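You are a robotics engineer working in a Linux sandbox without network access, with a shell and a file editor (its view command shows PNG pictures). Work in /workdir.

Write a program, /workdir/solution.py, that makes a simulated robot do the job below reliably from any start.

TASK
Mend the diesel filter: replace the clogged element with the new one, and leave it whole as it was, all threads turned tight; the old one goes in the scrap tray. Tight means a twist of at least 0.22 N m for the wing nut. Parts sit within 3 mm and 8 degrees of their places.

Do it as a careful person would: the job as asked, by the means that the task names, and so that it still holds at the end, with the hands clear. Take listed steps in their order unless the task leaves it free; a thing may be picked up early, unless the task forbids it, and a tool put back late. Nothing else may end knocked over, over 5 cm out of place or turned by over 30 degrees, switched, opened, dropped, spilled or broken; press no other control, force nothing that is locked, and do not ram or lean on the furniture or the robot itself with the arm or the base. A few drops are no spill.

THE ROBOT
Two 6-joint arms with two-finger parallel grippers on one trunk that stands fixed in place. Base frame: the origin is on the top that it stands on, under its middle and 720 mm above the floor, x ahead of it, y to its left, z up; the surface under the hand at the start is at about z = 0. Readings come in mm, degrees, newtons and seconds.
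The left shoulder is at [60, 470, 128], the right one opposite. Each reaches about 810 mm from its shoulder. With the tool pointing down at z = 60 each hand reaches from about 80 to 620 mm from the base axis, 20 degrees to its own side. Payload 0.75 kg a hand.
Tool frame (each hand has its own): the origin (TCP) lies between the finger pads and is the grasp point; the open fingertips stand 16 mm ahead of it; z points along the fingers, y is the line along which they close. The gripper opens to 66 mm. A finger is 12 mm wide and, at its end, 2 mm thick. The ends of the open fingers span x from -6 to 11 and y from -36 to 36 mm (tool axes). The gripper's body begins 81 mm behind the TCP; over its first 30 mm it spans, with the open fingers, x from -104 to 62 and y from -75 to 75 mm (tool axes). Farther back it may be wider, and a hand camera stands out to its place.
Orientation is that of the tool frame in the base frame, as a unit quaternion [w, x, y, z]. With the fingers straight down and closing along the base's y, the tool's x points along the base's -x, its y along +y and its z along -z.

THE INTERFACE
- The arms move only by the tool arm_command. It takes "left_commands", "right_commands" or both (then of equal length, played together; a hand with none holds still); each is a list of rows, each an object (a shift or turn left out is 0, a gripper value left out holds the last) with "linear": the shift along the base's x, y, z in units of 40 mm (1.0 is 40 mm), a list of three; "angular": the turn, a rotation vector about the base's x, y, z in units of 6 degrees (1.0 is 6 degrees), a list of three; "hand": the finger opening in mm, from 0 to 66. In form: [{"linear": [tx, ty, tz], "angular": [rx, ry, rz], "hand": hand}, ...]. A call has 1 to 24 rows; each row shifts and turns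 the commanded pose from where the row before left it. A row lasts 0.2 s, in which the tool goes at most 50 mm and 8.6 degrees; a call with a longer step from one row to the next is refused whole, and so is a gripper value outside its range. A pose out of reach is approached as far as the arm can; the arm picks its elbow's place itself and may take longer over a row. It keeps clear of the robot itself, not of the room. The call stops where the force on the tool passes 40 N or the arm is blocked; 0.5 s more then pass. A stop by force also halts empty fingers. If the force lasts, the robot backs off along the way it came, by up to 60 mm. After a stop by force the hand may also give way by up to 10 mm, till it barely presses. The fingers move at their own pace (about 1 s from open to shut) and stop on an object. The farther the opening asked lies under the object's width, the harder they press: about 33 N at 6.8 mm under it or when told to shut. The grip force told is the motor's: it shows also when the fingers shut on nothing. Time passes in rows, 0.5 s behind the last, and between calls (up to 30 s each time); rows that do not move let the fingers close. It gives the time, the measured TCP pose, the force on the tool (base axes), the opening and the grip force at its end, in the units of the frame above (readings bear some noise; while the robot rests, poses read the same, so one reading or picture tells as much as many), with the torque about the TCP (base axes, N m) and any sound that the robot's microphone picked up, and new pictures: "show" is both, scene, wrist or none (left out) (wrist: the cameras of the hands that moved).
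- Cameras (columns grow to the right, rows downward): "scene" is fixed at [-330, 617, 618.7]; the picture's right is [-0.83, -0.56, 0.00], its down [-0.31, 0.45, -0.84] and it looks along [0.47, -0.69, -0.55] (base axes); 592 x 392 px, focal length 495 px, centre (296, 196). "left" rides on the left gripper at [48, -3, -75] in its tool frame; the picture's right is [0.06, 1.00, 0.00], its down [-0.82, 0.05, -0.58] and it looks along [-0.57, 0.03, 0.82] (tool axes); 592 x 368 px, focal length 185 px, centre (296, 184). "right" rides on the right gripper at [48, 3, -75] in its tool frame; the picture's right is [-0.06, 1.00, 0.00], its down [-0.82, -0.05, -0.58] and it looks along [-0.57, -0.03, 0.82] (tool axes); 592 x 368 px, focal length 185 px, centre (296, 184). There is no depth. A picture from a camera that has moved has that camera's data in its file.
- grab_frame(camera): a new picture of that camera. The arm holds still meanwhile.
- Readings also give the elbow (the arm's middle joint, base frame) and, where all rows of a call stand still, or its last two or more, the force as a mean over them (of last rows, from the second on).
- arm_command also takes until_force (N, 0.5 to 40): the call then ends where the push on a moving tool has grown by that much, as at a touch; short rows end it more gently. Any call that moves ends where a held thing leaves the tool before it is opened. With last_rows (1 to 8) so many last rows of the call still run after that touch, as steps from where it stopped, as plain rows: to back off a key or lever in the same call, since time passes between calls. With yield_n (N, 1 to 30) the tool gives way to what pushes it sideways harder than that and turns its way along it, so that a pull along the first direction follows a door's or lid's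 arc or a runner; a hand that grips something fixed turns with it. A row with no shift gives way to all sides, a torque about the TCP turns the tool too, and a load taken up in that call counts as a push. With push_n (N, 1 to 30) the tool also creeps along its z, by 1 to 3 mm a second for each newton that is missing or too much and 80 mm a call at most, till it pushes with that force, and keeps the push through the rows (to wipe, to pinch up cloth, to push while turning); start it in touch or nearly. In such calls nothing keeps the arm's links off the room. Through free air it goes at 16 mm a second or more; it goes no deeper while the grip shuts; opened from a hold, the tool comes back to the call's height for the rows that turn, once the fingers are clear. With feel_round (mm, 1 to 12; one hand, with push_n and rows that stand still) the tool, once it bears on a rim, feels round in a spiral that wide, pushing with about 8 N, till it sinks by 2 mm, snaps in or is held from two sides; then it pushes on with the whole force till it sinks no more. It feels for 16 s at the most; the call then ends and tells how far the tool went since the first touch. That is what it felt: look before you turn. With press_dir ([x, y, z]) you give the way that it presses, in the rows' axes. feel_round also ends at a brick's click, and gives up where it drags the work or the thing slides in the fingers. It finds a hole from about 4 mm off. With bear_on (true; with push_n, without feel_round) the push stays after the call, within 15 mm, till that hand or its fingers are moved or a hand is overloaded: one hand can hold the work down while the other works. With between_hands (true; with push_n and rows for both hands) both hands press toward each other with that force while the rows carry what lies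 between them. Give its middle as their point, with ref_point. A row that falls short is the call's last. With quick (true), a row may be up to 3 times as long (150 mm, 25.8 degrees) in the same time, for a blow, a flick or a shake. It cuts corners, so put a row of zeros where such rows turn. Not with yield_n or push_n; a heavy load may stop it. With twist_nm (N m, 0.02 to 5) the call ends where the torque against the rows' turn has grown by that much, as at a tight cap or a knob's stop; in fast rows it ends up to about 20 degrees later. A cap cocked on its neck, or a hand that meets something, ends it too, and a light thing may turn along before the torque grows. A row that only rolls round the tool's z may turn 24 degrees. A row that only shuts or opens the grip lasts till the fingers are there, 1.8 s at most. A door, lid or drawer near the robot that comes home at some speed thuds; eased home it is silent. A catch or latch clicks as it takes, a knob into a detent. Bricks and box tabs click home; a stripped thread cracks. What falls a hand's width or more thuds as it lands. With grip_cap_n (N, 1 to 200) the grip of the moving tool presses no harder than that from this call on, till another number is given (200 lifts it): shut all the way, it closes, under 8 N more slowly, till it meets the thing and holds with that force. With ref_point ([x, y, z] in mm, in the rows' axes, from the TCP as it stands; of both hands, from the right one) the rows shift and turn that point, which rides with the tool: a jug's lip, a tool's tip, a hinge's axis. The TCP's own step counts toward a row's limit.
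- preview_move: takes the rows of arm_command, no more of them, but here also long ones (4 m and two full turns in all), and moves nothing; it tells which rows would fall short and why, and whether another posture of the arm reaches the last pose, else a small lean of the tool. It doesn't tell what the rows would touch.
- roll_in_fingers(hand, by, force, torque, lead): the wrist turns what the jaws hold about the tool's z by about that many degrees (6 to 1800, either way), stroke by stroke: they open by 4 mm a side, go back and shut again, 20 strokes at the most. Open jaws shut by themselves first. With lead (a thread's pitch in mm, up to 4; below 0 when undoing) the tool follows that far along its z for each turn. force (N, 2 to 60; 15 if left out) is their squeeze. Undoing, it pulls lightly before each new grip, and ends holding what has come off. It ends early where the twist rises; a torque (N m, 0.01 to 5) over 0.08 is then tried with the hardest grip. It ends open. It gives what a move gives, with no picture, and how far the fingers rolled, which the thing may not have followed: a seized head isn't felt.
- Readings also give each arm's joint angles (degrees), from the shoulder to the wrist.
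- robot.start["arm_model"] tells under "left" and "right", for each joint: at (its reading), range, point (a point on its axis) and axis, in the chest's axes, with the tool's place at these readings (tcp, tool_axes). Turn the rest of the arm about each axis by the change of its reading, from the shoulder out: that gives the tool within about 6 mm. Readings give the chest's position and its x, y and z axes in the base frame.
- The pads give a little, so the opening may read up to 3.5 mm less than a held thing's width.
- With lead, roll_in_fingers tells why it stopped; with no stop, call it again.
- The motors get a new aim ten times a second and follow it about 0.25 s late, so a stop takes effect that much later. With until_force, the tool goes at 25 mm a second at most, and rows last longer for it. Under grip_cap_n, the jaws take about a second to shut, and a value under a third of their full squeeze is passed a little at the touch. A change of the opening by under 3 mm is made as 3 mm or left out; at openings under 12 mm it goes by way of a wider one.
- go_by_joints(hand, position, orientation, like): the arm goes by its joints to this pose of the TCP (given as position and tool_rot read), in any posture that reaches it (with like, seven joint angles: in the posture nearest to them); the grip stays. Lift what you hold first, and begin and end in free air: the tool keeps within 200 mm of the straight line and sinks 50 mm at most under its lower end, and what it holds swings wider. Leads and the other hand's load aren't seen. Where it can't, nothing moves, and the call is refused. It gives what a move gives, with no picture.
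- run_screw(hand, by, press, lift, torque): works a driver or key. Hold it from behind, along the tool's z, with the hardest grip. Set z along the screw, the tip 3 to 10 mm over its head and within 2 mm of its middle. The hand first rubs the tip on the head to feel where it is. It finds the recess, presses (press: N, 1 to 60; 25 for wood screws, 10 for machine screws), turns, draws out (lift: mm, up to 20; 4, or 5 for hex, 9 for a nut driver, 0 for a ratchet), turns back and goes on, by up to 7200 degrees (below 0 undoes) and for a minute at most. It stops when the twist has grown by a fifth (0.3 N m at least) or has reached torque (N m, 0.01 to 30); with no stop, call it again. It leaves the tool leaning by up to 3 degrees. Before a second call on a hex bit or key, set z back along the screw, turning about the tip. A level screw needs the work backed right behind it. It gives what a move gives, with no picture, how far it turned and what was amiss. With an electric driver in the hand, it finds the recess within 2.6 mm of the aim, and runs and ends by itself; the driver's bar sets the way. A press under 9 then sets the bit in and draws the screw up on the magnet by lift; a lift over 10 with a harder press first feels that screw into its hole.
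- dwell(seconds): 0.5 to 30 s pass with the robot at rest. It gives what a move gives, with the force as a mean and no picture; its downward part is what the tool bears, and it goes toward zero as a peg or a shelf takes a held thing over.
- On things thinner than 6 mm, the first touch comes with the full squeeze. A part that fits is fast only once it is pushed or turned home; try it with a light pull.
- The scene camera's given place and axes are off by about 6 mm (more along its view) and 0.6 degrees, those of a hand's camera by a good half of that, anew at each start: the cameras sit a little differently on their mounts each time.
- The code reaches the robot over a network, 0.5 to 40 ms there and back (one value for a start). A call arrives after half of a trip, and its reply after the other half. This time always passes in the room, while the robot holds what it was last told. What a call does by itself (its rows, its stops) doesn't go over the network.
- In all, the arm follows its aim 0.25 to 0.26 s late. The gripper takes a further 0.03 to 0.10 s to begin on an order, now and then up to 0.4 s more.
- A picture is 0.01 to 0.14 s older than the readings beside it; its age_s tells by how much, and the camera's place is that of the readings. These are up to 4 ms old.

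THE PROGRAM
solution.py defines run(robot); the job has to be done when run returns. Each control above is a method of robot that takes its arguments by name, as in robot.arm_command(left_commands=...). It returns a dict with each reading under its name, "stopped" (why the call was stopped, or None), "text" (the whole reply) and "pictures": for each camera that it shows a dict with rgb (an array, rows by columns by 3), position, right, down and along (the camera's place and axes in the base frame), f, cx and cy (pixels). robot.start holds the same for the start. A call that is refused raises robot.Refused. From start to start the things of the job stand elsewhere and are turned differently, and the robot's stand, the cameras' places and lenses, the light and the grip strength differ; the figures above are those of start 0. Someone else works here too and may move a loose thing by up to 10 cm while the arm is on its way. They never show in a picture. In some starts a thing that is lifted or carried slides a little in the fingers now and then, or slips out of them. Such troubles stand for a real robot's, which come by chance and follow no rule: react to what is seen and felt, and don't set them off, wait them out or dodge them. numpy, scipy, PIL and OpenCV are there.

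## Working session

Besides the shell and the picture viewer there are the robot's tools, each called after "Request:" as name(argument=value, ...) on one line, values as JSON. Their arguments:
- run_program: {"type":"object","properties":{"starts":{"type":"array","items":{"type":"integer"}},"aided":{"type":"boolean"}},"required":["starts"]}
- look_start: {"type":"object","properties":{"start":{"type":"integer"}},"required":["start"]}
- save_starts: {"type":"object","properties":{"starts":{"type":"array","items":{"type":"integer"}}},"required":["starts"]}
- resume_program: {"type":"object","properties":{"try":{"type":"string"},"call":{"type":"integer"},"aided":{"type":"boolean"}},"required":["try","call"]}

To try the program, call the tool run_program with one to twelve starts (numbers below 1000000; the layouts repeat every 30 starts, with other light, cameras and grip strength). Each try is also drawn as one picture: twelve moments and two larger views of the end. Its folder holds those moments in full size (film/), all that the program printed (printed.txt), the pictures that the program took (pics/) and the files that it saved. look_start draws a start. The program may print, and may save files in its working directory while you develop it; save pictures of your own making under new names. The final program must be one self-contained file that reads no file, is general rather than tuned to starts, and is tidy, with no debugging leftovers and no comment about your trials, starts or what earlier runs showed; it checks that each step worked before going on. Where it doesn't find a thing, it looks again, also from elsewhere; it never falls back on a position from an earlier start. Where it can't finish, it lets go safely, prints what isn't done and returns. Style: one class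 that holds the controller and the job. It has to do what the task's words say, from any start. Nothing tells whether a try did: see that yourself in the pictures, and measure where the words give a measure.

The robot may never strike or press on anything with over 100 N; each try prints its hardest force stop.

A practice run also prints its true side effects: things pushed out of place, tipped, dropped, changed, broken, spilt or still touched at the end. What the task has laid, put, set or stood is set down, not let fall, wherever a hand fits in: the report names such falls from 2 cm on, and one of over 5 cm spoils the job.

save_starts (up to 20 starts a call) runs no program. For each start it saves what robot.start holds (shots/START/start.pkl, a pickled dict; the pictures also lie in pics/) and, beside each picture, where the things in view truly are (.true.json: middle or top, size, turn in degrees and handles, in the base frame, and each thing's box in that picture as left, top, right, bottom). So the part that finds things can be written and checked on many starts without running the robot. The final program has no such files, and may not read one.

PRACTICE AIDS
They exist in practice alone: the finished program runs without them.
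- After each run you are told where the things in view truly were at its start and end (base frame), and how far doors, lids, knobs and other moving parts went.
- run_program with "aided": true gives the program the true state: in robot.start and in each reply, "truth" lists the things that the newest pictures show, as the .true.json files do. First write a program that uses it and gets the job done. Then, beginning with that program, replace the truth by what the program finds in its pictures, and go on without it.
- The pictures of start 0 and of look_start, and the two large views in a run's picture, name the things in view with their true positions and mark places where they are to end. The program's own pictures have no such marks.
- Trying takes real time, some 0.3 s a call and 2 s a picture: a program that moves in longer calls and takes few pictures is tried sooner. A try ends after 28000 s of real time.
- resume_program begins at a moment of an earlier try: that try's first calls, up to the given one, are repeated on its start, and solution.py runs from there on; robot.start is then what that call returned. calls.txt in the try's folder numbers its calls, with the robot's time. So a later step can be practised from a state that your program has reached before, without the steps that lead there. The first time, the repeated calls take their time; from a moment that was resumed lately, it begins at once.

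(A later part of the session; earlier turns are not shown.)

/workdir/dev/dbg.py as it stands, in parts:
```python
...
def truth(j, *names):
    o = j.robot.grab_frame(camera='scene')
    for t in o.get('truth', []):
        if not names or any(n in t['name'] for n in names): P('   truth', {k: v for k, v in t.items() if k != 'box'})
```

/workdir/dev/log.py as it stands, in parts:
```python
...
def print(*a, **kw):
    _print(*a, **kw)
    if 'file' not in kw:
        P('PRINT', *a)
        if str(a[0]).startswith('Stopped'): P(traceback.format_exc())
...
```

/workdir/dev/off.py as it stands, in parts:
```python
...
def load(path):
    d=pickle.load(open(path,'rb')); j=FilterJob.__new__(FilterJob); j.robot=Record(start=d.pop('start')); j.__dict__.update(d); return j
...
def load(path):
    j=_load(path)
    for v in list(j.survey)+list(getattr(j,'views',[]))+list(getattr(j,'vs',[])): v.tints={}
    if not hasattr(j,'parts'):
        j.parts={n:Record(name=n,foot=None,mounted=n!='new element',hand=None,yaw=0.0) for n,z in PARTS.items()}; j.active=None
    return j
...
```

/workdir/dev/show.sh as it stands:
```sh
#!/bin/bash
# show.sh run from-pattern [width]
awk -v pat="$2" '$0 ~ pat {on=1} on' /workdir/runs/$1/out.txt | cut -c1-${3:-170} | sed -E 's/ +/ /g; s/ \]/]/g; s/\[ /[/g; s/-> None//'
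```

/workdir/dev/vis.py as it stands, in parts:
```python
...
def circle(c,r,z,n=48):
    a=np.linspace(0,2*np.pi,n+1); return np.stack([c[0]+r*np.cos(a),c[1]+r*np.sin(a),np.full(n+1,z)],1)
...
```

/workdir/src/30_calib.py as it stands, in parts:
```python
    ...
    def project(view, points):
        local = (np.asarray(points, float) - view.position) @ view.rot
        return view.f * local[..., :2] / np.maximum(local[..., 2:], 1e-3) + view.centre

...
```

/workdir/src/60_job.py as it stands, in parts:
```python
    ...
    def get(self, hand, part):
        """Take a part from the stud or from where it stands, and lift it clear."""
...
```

```bash
cd /workdir; cat > /tmp/sc.py <<'E'
exec(open('/workdir/dev/off.py').read())
TRUE = {'washer': 'copper washer', 'cover': 'filter cover', 'old element': 'clogged element', 'spring': 'filter spring', 'new element': 'new element', 'wing nut': 'wing nut'}
out={}
for st in (230,235,241,253):
    j=load('/workdir/runs/055_start%d/state.pkl'%st)
    for i,s in enumerate(j.scenes):
        t=s.after.truth.get(TRUE[s.name])
        print(st,i,s.call,s.name,[p.round() for p in s.spots],t and (t['centre'],t['tilt']))
    del j
E
python3 /tmp/sc.py
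```

```text
230 0 256 washer [array([216.,  62.]), array([  68., -416.]), array([ 276., -290.]), array([ 260., -254.])] ([241.0, -213.0, 2.0], 0)
230 1 436 cover [array([ 242., -292.]), array([172., -98.])] ([242.0, -292.0, 47.0], 0)
235 0 196 wing nut [array([  52., -144.]), array([  76., -108.])] ([48.0, -142.0, 11.0], 0)
235 1 259 washer [array([  62., -182.]), array([166., -46.]), array([144., -22.])] ([60.0, -182.0, 2.0], 0)
235 2 330 cover [array([208.,  86.]), array([162.,  68.]), array([170., 118.]), array([256.,  96.])] ([192.0, 88.0, 47.0], 0)
235 3 379 spring [array([   0., -238.]), array([  28., -232.]), array([174., -46.]), array([   6., -210.])] ([0.0, -238.0, 10.0], 0)
235 4 487 old element [array([174.,   0.]), array([ 168., -110.]), array([144.,  32.]), array([ 128., -126.])] ([167.0, -46.0, 70.0], 0)
241 0 228 wing nut [array([  90., -164.]), array([234., -42.]), array([ 332., -420.]), array([ 100., -352.])] ([92.0, -168.0, 7.0], 118)
241 1 272 wing nut [array([  92., -162.]), array([ 334., -420.]), array([232., -40.])] ([92.0, -167.0, 7.0], 118)
241 2 346 wing nut [array([  92., -164.]), array([ 164., -278.]), array([224., -50.])] ([92.0, -167.0, 7.0], 118)
241 3 463 wing nut [array([  54., -336.]), array([  94., -352.]), array([ 140., -206.]), array([ 100., -190.])] ([222.0, -276.0, 7.0], 118)
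241 4 643 wing nut [array([  54., -334.]), array([  94., -350.]), array([ 140., -204.]), array([ 100., -188.])] ([233.0, -278.0, 7.0], 118)
241 5 819 wing nut [array([  54., -336.]), array([  94., -352.]), array([ 140., -206.]), array([ 100., -190.])] ([246.0, -196.0, 8.0], 90)
241 6 1004 wing nut [array([  54., -334.]), array([  94., -350.]), array([ 140., -204.]), array([ 100., -188.])] ([232.0, -280.0, 8.0], 90)
241 7 1160 wing nut [array([  54., -336.]), array([  94., -352.]), array([ 140., -206.]), array([ 100., -190.])] ([171.0, -305.0, 11.0], 0)
253 0 206 wing nut [array([  66., -142.]), array([-160.,   16.]), array([-130.,  -24.]), array([200., 228.])] ([65.0, -122.0, 11.0], 0)
253 1 402 spring [array([228., -26.]), array([168., 266.]), array([158., 148.]), array([300., 246.])] ([37.0, 244.0, 10.0], 0)
253 2 538 spring [array([166., 264.]), array([226., -24.]), array([144., 376.]), array([176., 418.])] ([37.0, 244.0, 10.0], 0)
253 3 660 spring [array([158., 148.]), array([164., 264.]), array([228., -22.]), array([300., 246.])] ([37.0, 244.0, 10.0], 0)
253 4 1255 old element [array([248., 418.]), array([166., 154.]), array([238., 376.]), array([50., -8.])] ([187.0, 121.0, 34.0], 0)
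```

```bash
cd /workdir; cat > /tmp/sc.py <<'E'
exec(open('/workdir/dev/off.py').read())
TRUE = {'washer': 'copper washer', 'cover': 'filter cover', 'old element': 'clogged element', 'spring': 'filter spring', 'new element': 'new element', 'wing nut': 'wing nut'}
rows=[]
for st,idx in ((230,[0]),(241,[3]),(253,[1,4])):
    j=load('/workdir/runs/055_start%d/state.pkl'%st)
    for i in idx:
        s=j.scenes[i]; t=s.after.truth.get(TRUE[s.name]); ims=[]
        for v in (s.before,s.after):
            im=v.rgb.copy(); 
            u=j.project(s.after,np.array(t['centre'],float)); cv2.circle(im,tuple(u.astype(int)),12,(0,255,0),1)
            for p in s.spots:
                u=j.project(s.after,np.r_[p,5]); cv2.circle(im,tuple(u.astype(int)),8,(255,0,255),1)
            ims.append(im)
        rows.append(np.hstack(ims))
    del j
cv2.imwrite('/tmp/m.png',np.vstack(rows)[...,::-1])
E
python3 /tmp/sc.py
```

```text
(no output)
```

View /tmp/m.png

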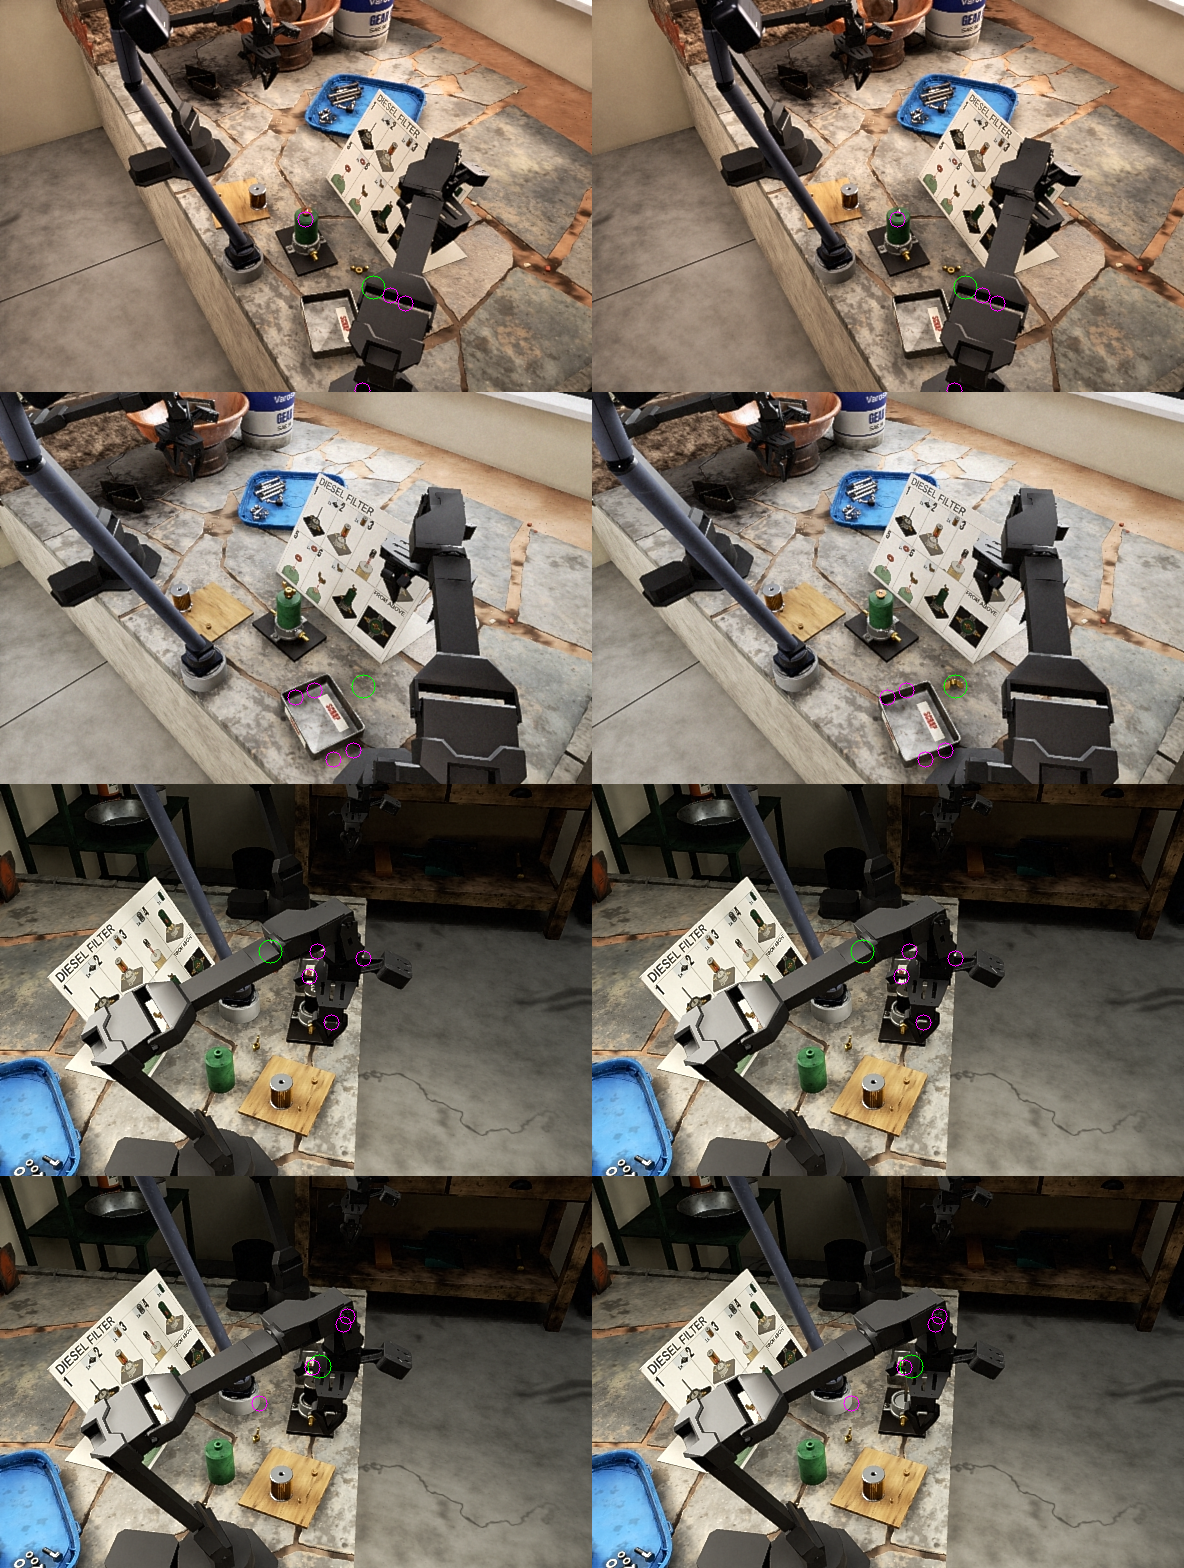

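```bash
cd /workdir; dev/show.sh 055_start235 '> scrap' 200 | head -40; echo ------; dev/show.sh 055_start241 'DROP' 190 | grep -v -E "^ ?(view|RSS|> look_round|pose|fit_stud)" | head -150
```

```text
> scrap (old element) [call 419, 607 s]
 > take_off (left, old element) [call 419, 607 s]
 view 45 call 424 tcp [164.14 -55.75 190.05] | head [167, -54, 72] y95 t0; new [138, -226, 39] y24 t0; spring [0, -238, 10] y20 t0; cover [192, 88, 47] y115 t0; washer [60, -182, 2] y-3 t0; nut [48
 fit_stud ([165.32 -56.29]) -> ([165.86 -55.04], 1.00) 
 > grasp (left, old element, R) [call 424, 613 s]
 poise (left, [165.57 -53.61 122.], R)  | n10 at [165.11 -53.67 121.84] F [0.8, -1.2, 1.9] w 62.0 g 0 miss [-0.47 -0.06 -0.16]
 sink (left, 90.85) -> False | n2 at [165.74 -54.12 91.19] F [0.2, -1.8, 2.2] w 62.0 g 0
 shut_on (left, old element)  | n1 at [165.83 -53.74 90.2] F [-0.3, -0.6, 6.1] w 41.7 g 33
DROP scrap(old element) [169.3, -47.8, 136.7]
PRINT Trying again: the old element has left the fingers.
> recover (old element) [call 441, 637 s]
 > inspect (left, old element) [call 442, 639 s]
 view 46 call 447 tcp [165.89 -54.63 189.75] | head [167, -46, 72] y87 t0; new [138, -226, 39] y24 t0; spring [0, -238, 10] y20 t0; cover [192, 88, 47] y115 t0; washer [60, -182, 2] y-3 t0; nut [48
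 fit_stud ([165.86 -55.04]) -> ([167.42 -52.98], 0.47) 
 > look_round (left, [165.86 -55.04]) [call 447, 642 s]
 view 47 call 452 tcp [171.47 51.08 189.54] | head [167, -46, 72] y87 t0; new [138, -226, 39] y24 t0; spring [0, -238, 10] y20 t0; cover [192, 88, 47] y115 t0; washer [60, -182, 2] y-3 t0; nut [
 view 48 call 457 tcp [171.93 -19.24 189.68] | head [167, -46, 72] y87 t0; new [138, -226, 39] y24 t0; spring [0, -238, 10] y20 t0; cover [192, 88, 47] y115 t0; washer [60, -182, 2] y-3 t0; nut [
RSS 427 cpu 44
 view 49 call 462 tcp [176.37 -20.53 188.76] | head [167, -46, 72] y87 t0; new [138, -226, 39] y24 t0; spring [0, -238, 10] y20 t0; cover [192, 88, 47] y115 t0; washer [60, -182, 2] y-3 t0; nut [
 fit_stud ([165.86 -55.04]) -> ([166.21 -53.18], 0.36) 
 view 50 call 467 tcp [165.88 -53.61 189.04] | head [167, -46, 72] y87 t0; new [138, -226, 39] y24 t0; spring [0, -238, 10] y20 t0; cover [192, 88, 47] y115 t0; washer [60, -182, 2] y-3 t0; nut [48
 fit_stud ([166.21 -53.18]) -> ([166.36 -53.57], 0.45) 
 > look_round (left, [166.36 -53.57]) [call 467, 670 s]
 view 51 call 472 tcp [172.37 50.98 189.25] | head [167, -46, 72] y87 t0; new [138, -226, 39] y24 t0; spring [0, -238, 10] y20 t0; cover [192, 88, 47] y115 t0; washer [60, -182, 2] y-3 t0; nut [
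 view 52 call 477 tcp [171.8 -16.63 189.48] | head [167, -46, 72] y87 t0; new [138, -226, 39] y24 t0; spring [0, -238, 10] y20 t0; cover [192, 88, 47] y115 t0; washer [60, -182, 2] y-3 t0; nut [
 view 53 call 482 tcp [176.56 -19.7 189.76] | head [167, -46, 72] y87 t0; new [138, -226, 39] y24 t0; spring [0, -238, 10] y20 t0; cover [192, 88, 47] y115 t0; washer [60, -182, 2] y-3 t0; nut [
 inspect -> False 
 > search (old element) [call 482, 691 s]
 changes [174. 0.] [168. -110.] [144. 32.] [128. -126.] TRUE ([167.0, -46.0, 70.0], 0)
 > look_round (left, [174. 0.], 118) [call 487, 698 s]
 view 54 call 493 tcp [174.58 60.7 128.87] | head [167, -46, 72] y87 t0; new [138, -226, 39] y24 t0; spring [0, -238, 10] y20 t0; cover [192, 88, 47] y115 t0; washer [60, -182, 2] y-3 t0; nut [
 view 55 call 499 tcp [174.57 -7.23 128.91] | head [167, -46, 72] y87 t0; new [138, -226, 39] y24 t0; spring [0, -238, 10] y20 t0; cover [192, 88, 47] y115 t0; washer [60, -182, 2] y-3 t0; nut [
 view 56 call 505 tcp [181.79 3.83 128.36] | head [167, -46, 72] y87 t0; new [138, -226, 39] y24 t0; spring [0, -238, 10] y20 t0; cover [192, 88, 47] y115 t0; washer [60, -182, 2] y-3 t0; nut [
 pose 0.74 [198.6 1.4] L0 axis [0. 1. 0.]
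 examined ([174. 0.], (0, 9, 13), 25.00) -> 0.74
 > look_round (right, [168. -110.], 118) [call 505, 726 s]
 view 57 call 512 tcp [173.02 -115.98 129.21] | head [167, -46, 72] y87 t0; new [138, -226, 39] y24 t0; spring [0, -238, 10] y20 t0; cover [192, 88, 47] y115 t0; washer [60, -182, 2] y-3 t0; nu
 view 58 call 518 tcp [169.89 -102.06 129.74] | head [167, -46, 72] y87 t0; new [138, -226, 39] y24 t0; spring [0, -238, 10] y20 t0; cover [192, 88, 47] y115 t0; washer [60, -182, 2] y-3 t0; nu
RSS 435 cpu 48
 view 59 call 524 tcp [161.29 -109.95 165.53] | head [167, -46, 72] y87 t0; new [138, -226, 39] y24 t0; spring [0, -238, 10] y20 t0; cover [192, 88, 47] y115 t0; washer [60, -182, 2] y-3 t0; nu
------
DROP strip(wing nut) [222.5, -53.9, 181.9]
PRINT Trying again: the wing nut has left the fingers.
> recover (wing nut) [call 201, 256 s]
 > inspect (right, wing nut) [call 202, 258 s]
 inspect -> False 
 > search (wing nut) [call 222, 280 s]
 changes [90. -164.] [234. -42.] [332. -420.] [100. -352.] TRUE ([92.0, -168.0, 7.0], 118)
 sink (right, 83.00) -> False | n4 at [98.03 -166.83 83.35] F [-0.5, 0.6, 2.7] w 65.5 g 0
 sink (right, 83.00) -> False | n4 at [91.87 -155.82 83.14] F [-0.2, 0.3, 2.4] w 65.5 g 0
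 sink (right, 83.00) -> False | n4 at [81.39 -165.01 82.24] F [0.5, 1.1, 1.8] w 65.5 g 0
 examined ([90. -164.], (0, 9), 18) -> 1.46
 handy (wing nut) -> False 
 > rescue (wing nut) [call 257, 331 s]
 plan_rescue (wing nut) -> (453.66, right, R, [94.8 -154.7 8.], [-0. -1. 0.]) 
 > grasp (right, wing nut, R) [call 260, 347 s]
 poise (right, [94.8 -171.7 68.], R)  | n4 at [94.93 -171.35 67.99] F [0.5, 1.2, 2.2] w 57.3 g 0 miss [0.13 0.35 -0.01]
 sink (right, 21.00) -> True | n2 at [94.52 -171.68 51.53] F [0.6, -1.1, 18.0] w 57.3 g 0
PRINT Trying again: the fingers met something beside the wing nut.
> recover (wing nut) [call 266, 356 s]
 > search (wing nut) [call 267, 356 s]
 changes [92. -162.] [334. -420.] [232. -40.] TRUE ([92.0, -167.0, 7.0], 118)
 sink (right, 83.00) -> False | n4 at [98.15 -165.24 83.07] F [0.4, 1.0, 2.4] w 65.5 g 0
 sink (right, 83.00) -> False | n4 at [92.5 -153.8 82.63] F [0.8, 2.2, 3.3] w 65.5 g 0
 sink (right, 83.00) -> False | n4 at [84.86 -163.27 83.23] F [0.5, 1.1, 2.8] w 65.5 g 0
 examined ([92. -162.], (0, 9), 18) -> 1.18
 sink (right, 95.00) -> False | n3 at [333.5 -427.81 95.22] F [0.9, -0.3, 2.8] w 65.5 g 0
 sink (right, 95.00) -> False | n3 at [330.44 -412.12 94.49] F [0.7, 0.5, 3.0] w 65.5 g 0
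 examined ([334. -420.], (0, 9), 18) -> 0.18
 handy (wing nut) -> False 
 > rescue (wing nut) [call 327, 459 s]
 plan_rescue (wing nut) -> (550.21, right, R, [94.4 -155.1 8.], [-0. -1. 0.]) 
 > grasp (right, wing nut, R) [call 330, 472 s]
 poise (right, [94.4 -172.1 68.], R)  | n8 at [94.32 -172.48 68.9] F [-1.2, 0.6, 2.5] w 57.3 g 0 miss [-0.08 -0.38 0.9]
 sink (right, 21.00) -> True | n2 at [94.91 -172.55 51.52] F [0.2, -4.2, 16.2] w 57.7 g 0
PRINT Trying again: the fingers met something beside the wing nut.
> recover (wing nut) [call 340, 485 s]
 > search (wing nut) [call 341, 485 s]
 changes [92. -164.] [164. -278.] [224. -50.] TRUE ([92.0, -167.0, 7.0], 118)
 sink (right, 83.00) -> False | n4 at [98.66 -167.01 81.76] F [-0.1, 0.3, 2.4] w 65.5 g 0
 sink (right, 83.00) -> False | n5 at [93.32 -155.29 82.54] F [-0.1, 1.4, 2.8] w 65.5 g 0
 sink (right, 83.00) -> False | n5 at [83.27 -164.89 82.87] F [0.3, 0.7, 2.4] w 65.5 g 0
 examined ([92. -164.], (0, 9), 18) -> 0.99
 sink (right, 83.00) -> False | n4 at [169.27 -282.93 82.54] F [1.0, 0.4, 2.3] w 65.5 g 0
 sink (right, 83.00) -> False | n5 at [167.03 -270.15 82.72] F [-0.2, -0.7, 2.9] w 65.5 g 0
 sink (right, 83.00) -> False | n4 at [155.96 -276.04 83.23] F [-0.4, 1.4, 1.5] w 65.5 g 0
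 examined ([164. -278.], (0, 9), 18) -> 0.32
 handy (wing nut) -> False 
 > rescue (wing nut) [call 409, 596 s]
 plan_rescue (wing nut) -> (556.51, right, R, [94.4 -154.7 8.], [-0. -1. 0.]) 
 > grasp (right, wing nut, R) [call 412, 611 s]
 poise (right, [94.4 -165.55 68.], R)  | n4 at [94.42 -166.02 68.19] F [0.4, 1.3, 3.3] w 57.3 g 0 miss [0.02 -0.47 0.19]
 sink (right, 21.47) -> False | n6 at [93.45 -165.81 20.58] F [-0.6, 0.1, 1.6] w 57.3 g 0
 sink (right, 10.47) -> True | n8 at [93.48 -165.99 14.76] F [0.3, 2.9, 8.9] w 57.3 g 0
 shut_on (right, wing nut)  | n1 at [93.57 -165.66 16.25] F [0.2, 5.0, -0.5] w 13.7 g 26
 > empty_hand (right) [call 433, 638 s]
 parking_spot (right, wing nut, 44.00, True) -> (162.22, [236. -276. 0.], 107.75) | n0 at [92.68 -166.06 187.26] F [-0.8, -0.5, -3.0] w 13.7 g 25
 > set_down (right, [236. -276. 0.], 107.75) [call 433, 638 s]
 HELD wing nut thought 181.5 true 166.0 tilt 101
 sink (right, 22.25) -> False | n4 at [235.56 -277.14 22.51] F [0.9, 0.9, 1.1] w 13.7 g 25
 sink (right, 2.25) -> True | n8 at [236.15 -276.87 16.48] F [-0.7, 1.0, 8.7] w 13.7 g 25
 let_go (right)  | n2 at [236.26 -276.96 16.47] F [0.9, 4.1, -1.0] w 57.7 g 0
PRINT Trying again: the wing nut does not stand where it should.
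> recover (wing nut) [call 457, 670 s]
 > search (wing nut) [call 458, 671 s]
 changes [54. -336.] [94. -352.] [140. -206.] [100. -190.] TRUE ([222.0, -276.0, 7.0], 118)
 examined ([54. -336.], (0, 9), 18) -> 0.39
 examined ([94. -352.], (0, 9), 18) -> 0.53
 sink (right, 83.00) -> False | n4 at [146.73 -210.67 82.1] F [0.3, -0.3, 3.1] w 65.9 g 0
 sink (right, 83.00) -> False | n4 at [142.96 -197.94 82.93] F [0.3, -0.4, 2.3] w 65.9 g 0
 sink (right, 83.00) -> False | n4 at [132.74 -206.06 83.22] F [0.5, 0.9, 2.7] w 65.9 g 0
 examined ([140. -206.], (4), 18) -> 0.32
 sink (right, 83.00) -> False | n4 at [108.42 -193.17 82.95] F [1.1, 0.8, 1.2] w 65.9 g 0
 sink (right, 83.00) -> False | n5 at [101.57 -181.67 83.32] F [-0.4, 1.4, 2.3] w 65.9 g 0
 sink (right, 83.00) -> False | n5 at [92.32 -190.26 82.65] F [0.1, 0.4, 1.5] w 65.9 g 0
 examined ([100. -190.], (4), 18) -> 0.03
 sink (right, 71.00) -> False | n6 at [240.03 -282.03 71.37] F [0.9, -0.6, 1.4] w 65.9 g 0
 sink (right, 71.00) -> False | n5 at [242.71 -270.34 70.39] F [0.6, 1.1, 3.0] w 65.9 g 0
 sink (right, 71.00) -> False | n5 at [229.09 -273.79 70.96] F [0.9, 0.4, 2.1] w 65.9 g 0
 examined ([236. -276.48], (0), 18) -> 1.46
 handy (wing nut) -> False 
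 > rescue (wing nut) [call 598, 908 s]
 plan_rescue (wing nut) -> (554.58, right, R, [233.43 -265.08 8.], [-0.67 -0.74 0.]) 
 > grasp (right, wing nut, R) [call 601, 921 s]
 poise (right, [222.05 -277.71 38.], R)  | n4 at [222.05 -277.51 38.1] F [0.4, 0.5, 2.3] w 58.1 g 0 miss [0. 0.2 0.1]
 sink (right, 21.00) -> False | n2 at [222.3 -276.88 21.39] F [0.5, 1.2, 2.7] w 58.1 g 0
 sink (right, 10.00) -> True | n5 at [221.98 -277.39 17.26] F [-2.7, -2.7, 16.7] w 57.7 g 0
 shut_on (right, wing nut)  | n1 at [222.88 -276.77 17.96] F [-2.8, -2.4, 0.6] w 43.7 g 25
 > empty_hand (right) [call 615, 941 s]
 parking_spot (right, wing nut, 44.00, True) -> (162.22, [236. -276. 0.], 107.75) | n0 at [222.14 -277.57 189.8] F [-0.4, 0.4, -3.9] w 43.7 g 25
 > set_down (right, [236. -276. 0.], 107.75) [call 615, 941 s]
 HELD wing nut thought 178.8 true 165.0 tilt 117
 sink (right, 23.95) -> False | n3 at [238.12 -280.68 24.02] F [0.9, 0.8, 3.0] w 43.7 g 25
 sink (right, 3.95) -> True | n8 at [238.72 -280.22 17.98] F [-0.7, -0.7, 11.1] w 43.7 g 25
 let_go (right)  | n2 at [239.16 -279.38 18.75] F [-1.8, -3.4, -0.3] w 58.5 g 0
PRINT Trying again: the wing nut does not stand where it should.
> recover (wing nut) [call 637, 967 s]
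 > search (wing nut) [call 638, 968 s]
 changes [54. -334.] [94. -350.] [140. -204.] [100. -188.] TRUE ([233.0, -278.0, 7.0], 118)
 examined ([54. -334.], (0, 9), 18) -> 0.37
 examined ([94. -350.], (0, 9), 18) -> 0.51
 sink (right, 83.00) -> False | n4 at [146.55 -207.69 81.71] F [0.4, 1.2, 2.3] w 65.9 g 0
 sink (right, 83.00) -> False | n4 at [141.04 -196.27 82.95] F [0.6, 1.0, 2.2] w 65.9 g 0
 sink (right, 83.00) -> False | n5 at [131.41 -204.19 82.6] F [-0.3, 0.8, 2.9] w 65.9 g 0
 examined ([140. -204.], (4), 18) -> 0.33
 sink (right, 83.00) -> False | n4 at [107.66 -191.3 82.34] F [0.3, 1.0, 2.3] w 65.9 g 0
 sink (right, 83.00) -> False | n4 at [100.31 -179.37 82.05] F [0.7, 0.6, 2.6] w 65.9 g 0
 sink (right, 83.00) -> False | n4 at [93.59 -188.57 82.92] F [0.3, 0.6, 2.5] w 65.9 g 0
 examined ([100. -188.], (4), 18) -> 0.03
 sink (right, 71.00) -> False | n6 at [241.49 -281.64 70.57] F [-0.1, 1.3, 2.2] w 65.9 g 0
 sink (right, 71.00) -> False | n5 at [243.08 -268.15 71.08] F [1.2, 1.1, 2.7] w 65.9 g 0
 sink (right, 71.00) -> False | n5 at [229.76 -270.67 71.37] F [0.6, 1.1, 2.9] w 65.9 g 0
 examined ([237.37 -274.9], (0), 18) -> 1.45
 handy (wing nut) -> False 
 > rescue (wing nut) [call 777, 1204 s]
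 plan_rescue (wing nut) -> (117.25, right, R, [232.92 -264.92 8.], [0.31 -0.95 0.]) 
 > grasp (right, wing nut, R) [call 780, 1217 s]
 poise (right, [240.47 -288.14 38.], R)  | n4 at [240.25 -288.45 37.61] F [1.1, 0.8, 2.9] w 58.1 g 0 miss [-0.22 -0.31 -0.39]
 sink (right, 20.68) -> False | n2 at [240.94 -288.52 20.28] F [0.5, -0.2, 3.1] w 58.1 g 0
 sink (right, 9.68) -> True | n2 at [241.16 -288.87 19.74] F [-0.3, -2.9, 12.3] w 57.7 g 0
 shut_on (right, wing nut)  | n1 at [241.45 -289.26 19.87] F [3.8, -0.7, 0.9] w 43.7 g 25
 > empty_hand (right) [call 791, 1234 s]
 parking_spot (right, wing nut, -36.00, False) -> (245.78, [248. -204. 0.], -80.28) | n0 at [241.05 -289.83 188.83] F [-0.7, 1.4, -3.4] w 43.7 g 24
 > set_down (right, [248. -204. 0.], -80.28) [call 791, 1234 s]
 HELD wing nut thought 163.0 true 158.0 tilt 37
 sink (right, 34.85) -> False | n2 at [251.77 -214.06 34.85] F [0.4, -0.3, 1.5] w 43.7 g 25
 sink (right, 14.85) -> True | n7 at [251.29 -210.73 29.79] F [-0.6, 2.4, 7.4] w 43.7 g 25
 let_go (right)  | n2 at [251.81 -211.08 29.95] F [-3.3, -2.3, 0.2] w 57.3 g 0
PRINT Trying again: the wing nut does not stand where it should.
> recover (wing nut) [call 813, 1265 s]
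 > search (wing nut) [call 814, 1266 s]
 changes [54. -336.] [94. -352.] [140. -206.] [100. -190.] TRUE ([246.0, -196.0, 8.0], 90)
 examined ([54. -336.], (0, 9), 18) -> 0.40
 examined ([94. -352.], (0, 9), 18) -> 0.55
 sink (right, 83.00) -> False | n4 at [147.08 -210.78 82.12] F [-0.3, 0.1, 3.1] w 65.5 g 0
 sink (right, 83.00) -> False | n4 at [141.81 -197.24 82.32] F [0.1, 1.6, 1.9] w 65.5 g 0
 sink (right, 83.00) -> False | n5 at [133.07 -206.06 82.24] F [-0.4, 1.0, 1.7] w 65.5 g 0
 examined ([140. -206.], (4), 18) -> 0.33
 sink (right, 83.00) -> False | n4 at [106.43 -192.79 82.83] F [0.4, 0.1, 3.7] w 65.5 g 0
 sink (right, 83.00) -> False | n4 at [102.02 -181.46 83.05] F [-0.7, 0.4, 2.8] w 65.5 g 0
 sink (right, 83.00) -> False | n5 at [92.08 -190.55 83.12] F [0.2, 0.7, 2.4] w 65.5 g 0
 examined ([100. -190.], (4), 18) -> 0.01
 sink (right, 71.00) -> False | n6 at [255.13 -208.43 71.02] F [0.5, 1.7, 2.1] w 65.5 g 0
 sink (right, 71.00) -> False | n6 at [254.64 -194.85 70.63] F [0.7, 1.1, 2.5] w 65.5 g 0
 sink (right, 71.00) -> False | n5 at [242.42 -200.01 70.33] F [-0.2, 0.7, 1.4] w 65.5 g 0
 examined ([249.99 -202.08], (0), 18) -> 1.50
 handy (wing nut) -> False 
 > rescue (wing nut) [call 955, 1500 s]
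 plan_rescue (wing nut) -> (941.65, right, R, [253.24 -202.47 8.], [-0.31 0.95 0.]) 
 > grasp (right, wing nut, R) [call 959, 1517 s]
 poise (right, [247.98 -186.3 38.], R)  | n4 at [247.75 -186.24 37.41] F [0.7, 1.4, 1.9] w 57.3 g 0 miss [-0.23 0.06 -0.59]
```

```bash
cd /workdir; cat src/10_kin.py src/20_motion.py
```

```text
    # ------------------------------------------------------------------ kinematics

    def arm_model(self, hand):
        """Joint axes of an arm, with its still unknown joint offsets and camera mount error."""
        model = self.robot.start['arm_model'][hand]
        chest = np.array(self.robot.start['chest position'], float)
        used = [j for j, axis in enumerate(model['axis']) if np.any(axis)]
        axes = np.array(model['axis'], float)[used]
        return Record(used=used, axes=axes / np.linalg.norm(axes, axis=1, keepdims=True),
                      points=np.array(model['point'], float)[used] + chest,
                      at=np.array(model['at'], float)[used], limits=np.array(model['range'], float)[used],
                      tcp=np.array(model['tcp'], float) + chest,
                      rot=nearest_rotation(np.array(model['tool_axes']).T),
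                      errors=np.zeros(12), aim=None, goal=None, planned=None, load=None)

    def forward(self, hand, joints):
        """Tool position, tool axes and Jacobian (mm and degrees per degree) at these joint angles."""
        arm = self.arms[hand]
        rot, shift, points, axes = np.eye(3), np.zeros(3), [], []
        steps = from_vector(arm.axes * (joints - arm.at)[:, None])
        for axis, point, step in zip(arm.axes, arm.points, steps):
            points.append(rot @ point + shift)
            axes.append(rot @ axis)
            shift = shift + rot @ (point - step @ point)
            rot = rot @ step
        tcp, axes = rot @ arm.tcp + shift, np.array(axes)
        return tcp, rot @ arm.rot, np.vstack([np.radians(np.cross(axes, tcp - np.array(points))).T, axes.T])

    def inverse(self, hand, position, rot, joints):
        """Joint angles near the given ones that reach a pose, or None."""
        joints = np.array(joints, float)
        for _ in range(60):
            tcp, axes, jacobian = self.forward(hand, joints)
            miss = np.r_[position - tcp, to_vector(rot @ axes.T)]
            if np.abs(miss).max() < 1e-3:
                return joints
            step = np.linalg.solve(jacobian.T @ jacobian + 1e-4 * np.eye(6), jacobian.T @ miss)
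            joints += step / max(1.0, np.abs(step).max() / 12)
            joints[2] = max(joints[2], LEAST_BEND)
        return None

    def read_pose(self, hand, reply):
        w, x, y, z = reply[hand + '_tool_rot']
        return np.array(reply[hand + '_position'], float), Rotation.from_quat([x, y, z, w]).as_matrix()

    def read_joints(self, hand, reply):
        return np.array(reply[hand + '_joint angles'], float)[self.arms[hand].used]

    def to_true(self, hand, joints, position, rot):
        """Where a frame that rides on the tool truly is, given where it is read."""
        read, read_rot, _ = self.forward(hand, joints)
        true, true_rot, _ = self.forward(hand, joints + self.arms[hand].errors[:6])
        change = true_rot @ read_rot.T
        return true + change @ (position - read), change @ rot

    def pose(self, hand):
        """True pose of the tool at the last reading."""
        return self.to_true(hand, self.read_joints(hand, self.now), *self.read_pose(hand, self.now))

    def heading(self, hand, position):
        """Direction from the shoulder to a place; at this yaw the wrist is in the middle of its roll."""
        x, y = position[:2] - self.arms[hand].points[1, :2]
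        return np.degrees(np.arctan2(y, x))

    def yaw_and_swing(self, hand, position, rot):
        """Tool axes as a yaw within the wrist's roll and a swing away from the vertical."""
        _, _, z, w = Rotation.from_matrix(rot @ DOWN).as_quat()
        heading = self.heading(hand, position)
        yaw = heading + wrap(2 * np.degrees(np.arctan2(z, w)) - heading)
        return yaw, to_vector(turn('z', -yaw) @ rot @ DOWN)

    def yaw(self, hand):
        return self.yaw_and_swing(hand, *self.pose(hand))[0]

    def stretch(self, hand, position, rot):
        """Distance from the shoulder to the wrist with the tool at a pose."""
        return np.linalg.norm(position - 200 * rot[:, 2] - self.arms[hand].points[1])

    def lean_for(self, hand, position):
        """The least lean toward the shoulder with which the tool reaches a place at ease."""
        heading = self.heading(hand, position)
        for lean in range(0, 30, 2):
            if self.stretch(hand, position, pointing_down(heading, lean)) <= WRIST_REACH:
                return float(lean)
        return 30.0

    def strain(self, hand, position, rot):
        """How far a pose takes the arm past its easy reach, a joint toward its end, or the wrist toward straight."""
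        excess, (low, high) = self.stretch(hand, position, rot) - WRIST_REACH, self.arms[hand].limits.T
        if excess > 0:
            return excess
        heading, yaw = self.heading(hand, position), self.yaw_and_swing(hand, position, rot)[0]
        joints = self.inverse(hand, position, rot, [-SIDE[hand] * heading, 0, 85, 0, 95, SIDE[hand] * (yaw - heading)])
        return 90.0 if joints is None else max(0.0, 25 - joints[4], *(low + 8 - joints), *(joints - high + 8))
    # ------------------------------------------------------------------ motion

    def fine_joints(self, hand):
        """Joint angles as read, sharpened by the finer reading of the tool's pose."""
        joints = self.read_joints(hand, self.now)
        position, rot = self.read_pose(hand, self.now)
        tcp, axes, jacobian = self.forward(hand, joints)
        miss = np.r_[position - tcp, to_vector(rot @ axes.T)]
        return joints + np.linalg.solve(jacobian.T @ jacobian + np.eye(6), jacobian.T @ miss)

    def softness(self, hand, joints):
        """How far each joint sags under its aim, and the half width of its friction band."""
        lever = -self.forward(hand, joints)[2][2]
        return (np.array([0, 0.15 * lever[1] - 0.22, 0.45, 0, 0.12 * lever[4], 0]),
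                np.array([0.14, 0.091 * lever[1], 0.39, 0.17, 0.22, 0.17]))

    def guess_aim(self, hand):
        joints = self.fine_joints(hand)
        self.arms[hand].aim = self.forward(hand, joints - self.softness(hand, joints)[0])[:2]

    def take_aim(self, hand, shift=0.0):
        """Send the arm by its joints to the aim that it is thought to have, plus a shift; this makes the aim exact."""
        position, rot = self.arms[hand].aim
        quaternion, like = np.round(Rotation.from_matrix(rot).as_quat(), 3), list(self.now[hand + '_joint angles'])
        like[3] = max(like[3], 2 * LEAST_BEND)
        for aside in ([0, 0, 0], [0, SIDE[hand] * 20, 5]):
            target = np.round(position + shift + aside, 1)
            try:
                reply = self.robot.go_by_joints(hand=hand, position=list(target), like=like,
                                                orientation=list(np.roll(quaternion, 1)))
            except self.robot.Refused:
                continue
            self.arms[hand].aim = target, Rotation.from_quat(quaternion).as_matrix()
            return self.heed(hand, reply)

    def command(self, hand, aims, opening=None):
        """Lead the arm's aim through the given poses, in steps rounded as the robot rounds them."""
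        arm = self.arms[hand]
        for first in range(0, len(aims), 24):
            (position, rot), rows = arm.aim, []
            for after, after_rot in aims[first:first + 24]:
                shift, swing = np.round(after - position, 1), np.round(to_vector(after_rot @ rot.T), 2)
                rows.append({'linear': list(shift / 40), 'angular': list(swing / 6)})
                position, rot = position + shift, from_vector(swing) @ rot
            if opening is not None and first == 0:
                rows[0]['hand'] = float(opening)
            try:
                reply = self.robot.arm_command(**{hand + '_commands': rows})
            except self.robot.Refused as refusal:
                self.guess_aim(hand)
                arm.goal = self.pose(hand)
                raise Mishap('a move was refused: %s' % refusal)
            arm.aim = position, rot
            self.heed(hand, reply)

    def heed(self, hand, reply):
        """Take in the readings after a move; a stop, a shortfall or a change in the grip is a mishap."""
        arm, fault, self.now = self.arms[hand], reply['stopped'], reply
        if fault:
            for each in SIDE:
                self.arms[each].aim = self.read_pose(each, reply)
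        elif any('out of reach' in reading for reading in reply):
            fault = 'out of reach'
            self.guess_aim(hand)
        if fault:
            arm.goal = self.pose(hand)
        if arm.load is not None and abs(self.width(hand) - arm.load.held_width) > 3:
            self.now, part = self.robot.dwell(seconds=1), arm.load
            part.held_width = self.width(hand)
            if part.held_width > 1.5:
                raise Mishap('the %s has shifted in the fingers' % part.name)
            part.foot, part.fell, arm.load = np.r_[self.pose(hand)[0][:2], 0], True, None
            raise Mishap('the %s has left the fingers' % part.name)
        if fault:
            raise Mishap('the %s arm did not get there: %s' % (hand, fault))

    def wait(self, hand, opening=None):
        self.command(hand, [self.arms[hand].aim], opening)

    def width(self, hand):
        return self.now[hand + '_gripper_width']

    def set_fingers(self, hand, opening):
        """Open the fingers, or shut them with 0, and wait until they stand."""
        self.wait(hand, opening=opening)
        for _ in range(4):
            if (abs(self.width(hand) - opening) < 3) if opening else (self.now[hand + '_gripper_force'] > 15):
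                return
            self.wait(hand)

    def follow(self, hand, poses, onward=False, opening=None):
        """Take the tool through true poses, leading each joint by its sag and its friction.

        Onward, it goes on from where the last path should have ended, without minding the readings.
        """
        arm = self.arms[hand]
        if onward:
            joints, lead = arm.planned
        else:
            joints = self.fine_joints(hand)
            sag, band = self.softness(hand, joints)
            aimed = self.inverse(hand, *arm.aim, joints)
            lead = np.zeros(6) if aimed is None else np.clip(aimed + sag - joints, -1.3 * band, 1.3 * band)
        aims = []
        for position, rot in poses:
            true = self.inverse(hand, position, rot, joints + arm.errors[:6])
            if true is None:
                raise Mishap('the %s hand cannot reach %s' % (hand, np.round(position)))
            step = true - arm.errors[:6] - joints
            joints = joints + step
            sag, band = self.softness(hand, joints)
            lead = lead + np.clip(np.abs(step) / 0.06, 0, 1) * (np.sign(step) * band - lead)
            aims.append(self.forward(hand, joints - sag + lead)[:2])
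        arm.goal, arm.planned = poses[-1], (joints, lead)
        self.command(hand, aims, opening)

    def line(self, hand, start, end, step=25.0):
        """Poses along the straight way between two poses, within the wrist's roll."""
        (yaw, swing), (end_yaw, end_swing) = self.yaw_and_swing(hand, *start), self.yaw_and_swing(hand, *end)
        angle = abs(end_yaw - yaw) + np.linalg.norm(end_swing - swing)
        count = int(np.ceil(max(np.linalg.norm(end[0] - start[0]) / step, angle / 7, 1e-6)))
        return [(start[0] + share * (end[0] - start[0]),
                 turn('z', yaw + share * (end_yaw - yaw)) @ from_vector(swing + share * (end_swing - swing)) @ DOWN)
                for share in np.arange(1, count + 1) / count]

    def move(self, hand, position, rot, step=25.0):
        self.follow(hand, self.line(hand, self.pose(hand), (np.asarray(position, float), rot), step))

    def glide(self, hand, shift, step=3.0):
        """Shift the tool onward from its last goal."""
        position, rot = self.arms[hand].goal
        self.follow(hand, self.line(hand, (position, rot), (position + shift, rot), step), onward=True)

    def poise(self, hand, position, rot, drop=8.0, within=0.4):
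        """Come down onto a pose from just above it, and again with a bias until it is met closely."""
        bias = np.zeros(3)
        for attempt in range(5):
            self.move(hand, position + bias + drop * UP, rot, step=4.0 if attempt else 15.0)
            self.move(hand, position + bias, rot, step=drop / 3)
            miss = self.pose(hand)[0] - position
            if np.linalg.norm(miss[:2]) < within * (1 + attempt / 4) and abs(miss[2]) < 2.5:
                break
            bias -= 0.7 * miss

    def sink(self, hand, z, stride=1.0):
        """Lower the tool onward to height z, or until it rests on something; tells whether it rests."""
        shortfalls = [0.0]
        while self.pose(hand)[0][2] > z + 0.4:
            height = self.pose(hand)[0][2]
            depth = min(stride, max(height - z, 0.7))
            self.glide(hand, -depth * UP, step=max(1.0, stride / 5))
            shortfalls.append(depth - height + self.pose(hand)[0][2])
            shortfall, push = np.cumsum(shortfalls[:-9:-1]).max() - 0.08 * stride, self.now[hand + '_force'][2]
            if shortfall > 6 or shortfall > 3.5 and push > 4.5 or shortfall > 1 and push > 7:
                return True
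        return False

    def rise(self, hand, z, step=10.0):
        """Straight up, over the last goal, to height z; gently at first."""
        position, rot = self.pose(hand)[0], self.arms[hand].goal[1]
        heights = np.r_[position[2] + np.array([1.5, 4, 8]), np.arange(position[2] + 8 + step, z, step)]
        if z > position[2] + 1:
            self.follow(hand, [(np.r_[position[:2], height], rot) for height in np.r_[heights[heights < z], z]])

    def roll(self, hand, angle, climb=0.0):
        """Turn only the wrist's last joint; above 0 it is counterclockwise seen from above."""
        position, rot = self.arms[hand].aim
        count = int(np.ceil(abs(angle) / 15))
        self.command(hand, [(position + share * climb * UP, rot @ turn('z', -share * angle))
                            for share in np.arange(1, count + 1) / count])
        self.arms[hand].goal = self.pose(hand)

    def look(self, hand):
        """A fresh view from a hand's camera, once the arm has come to rest."""
        self.wait(hand)
        picture = self.robot.grab_frame(camera=hand)
        return self.make_view(hand, {**self.now, **picture})
```

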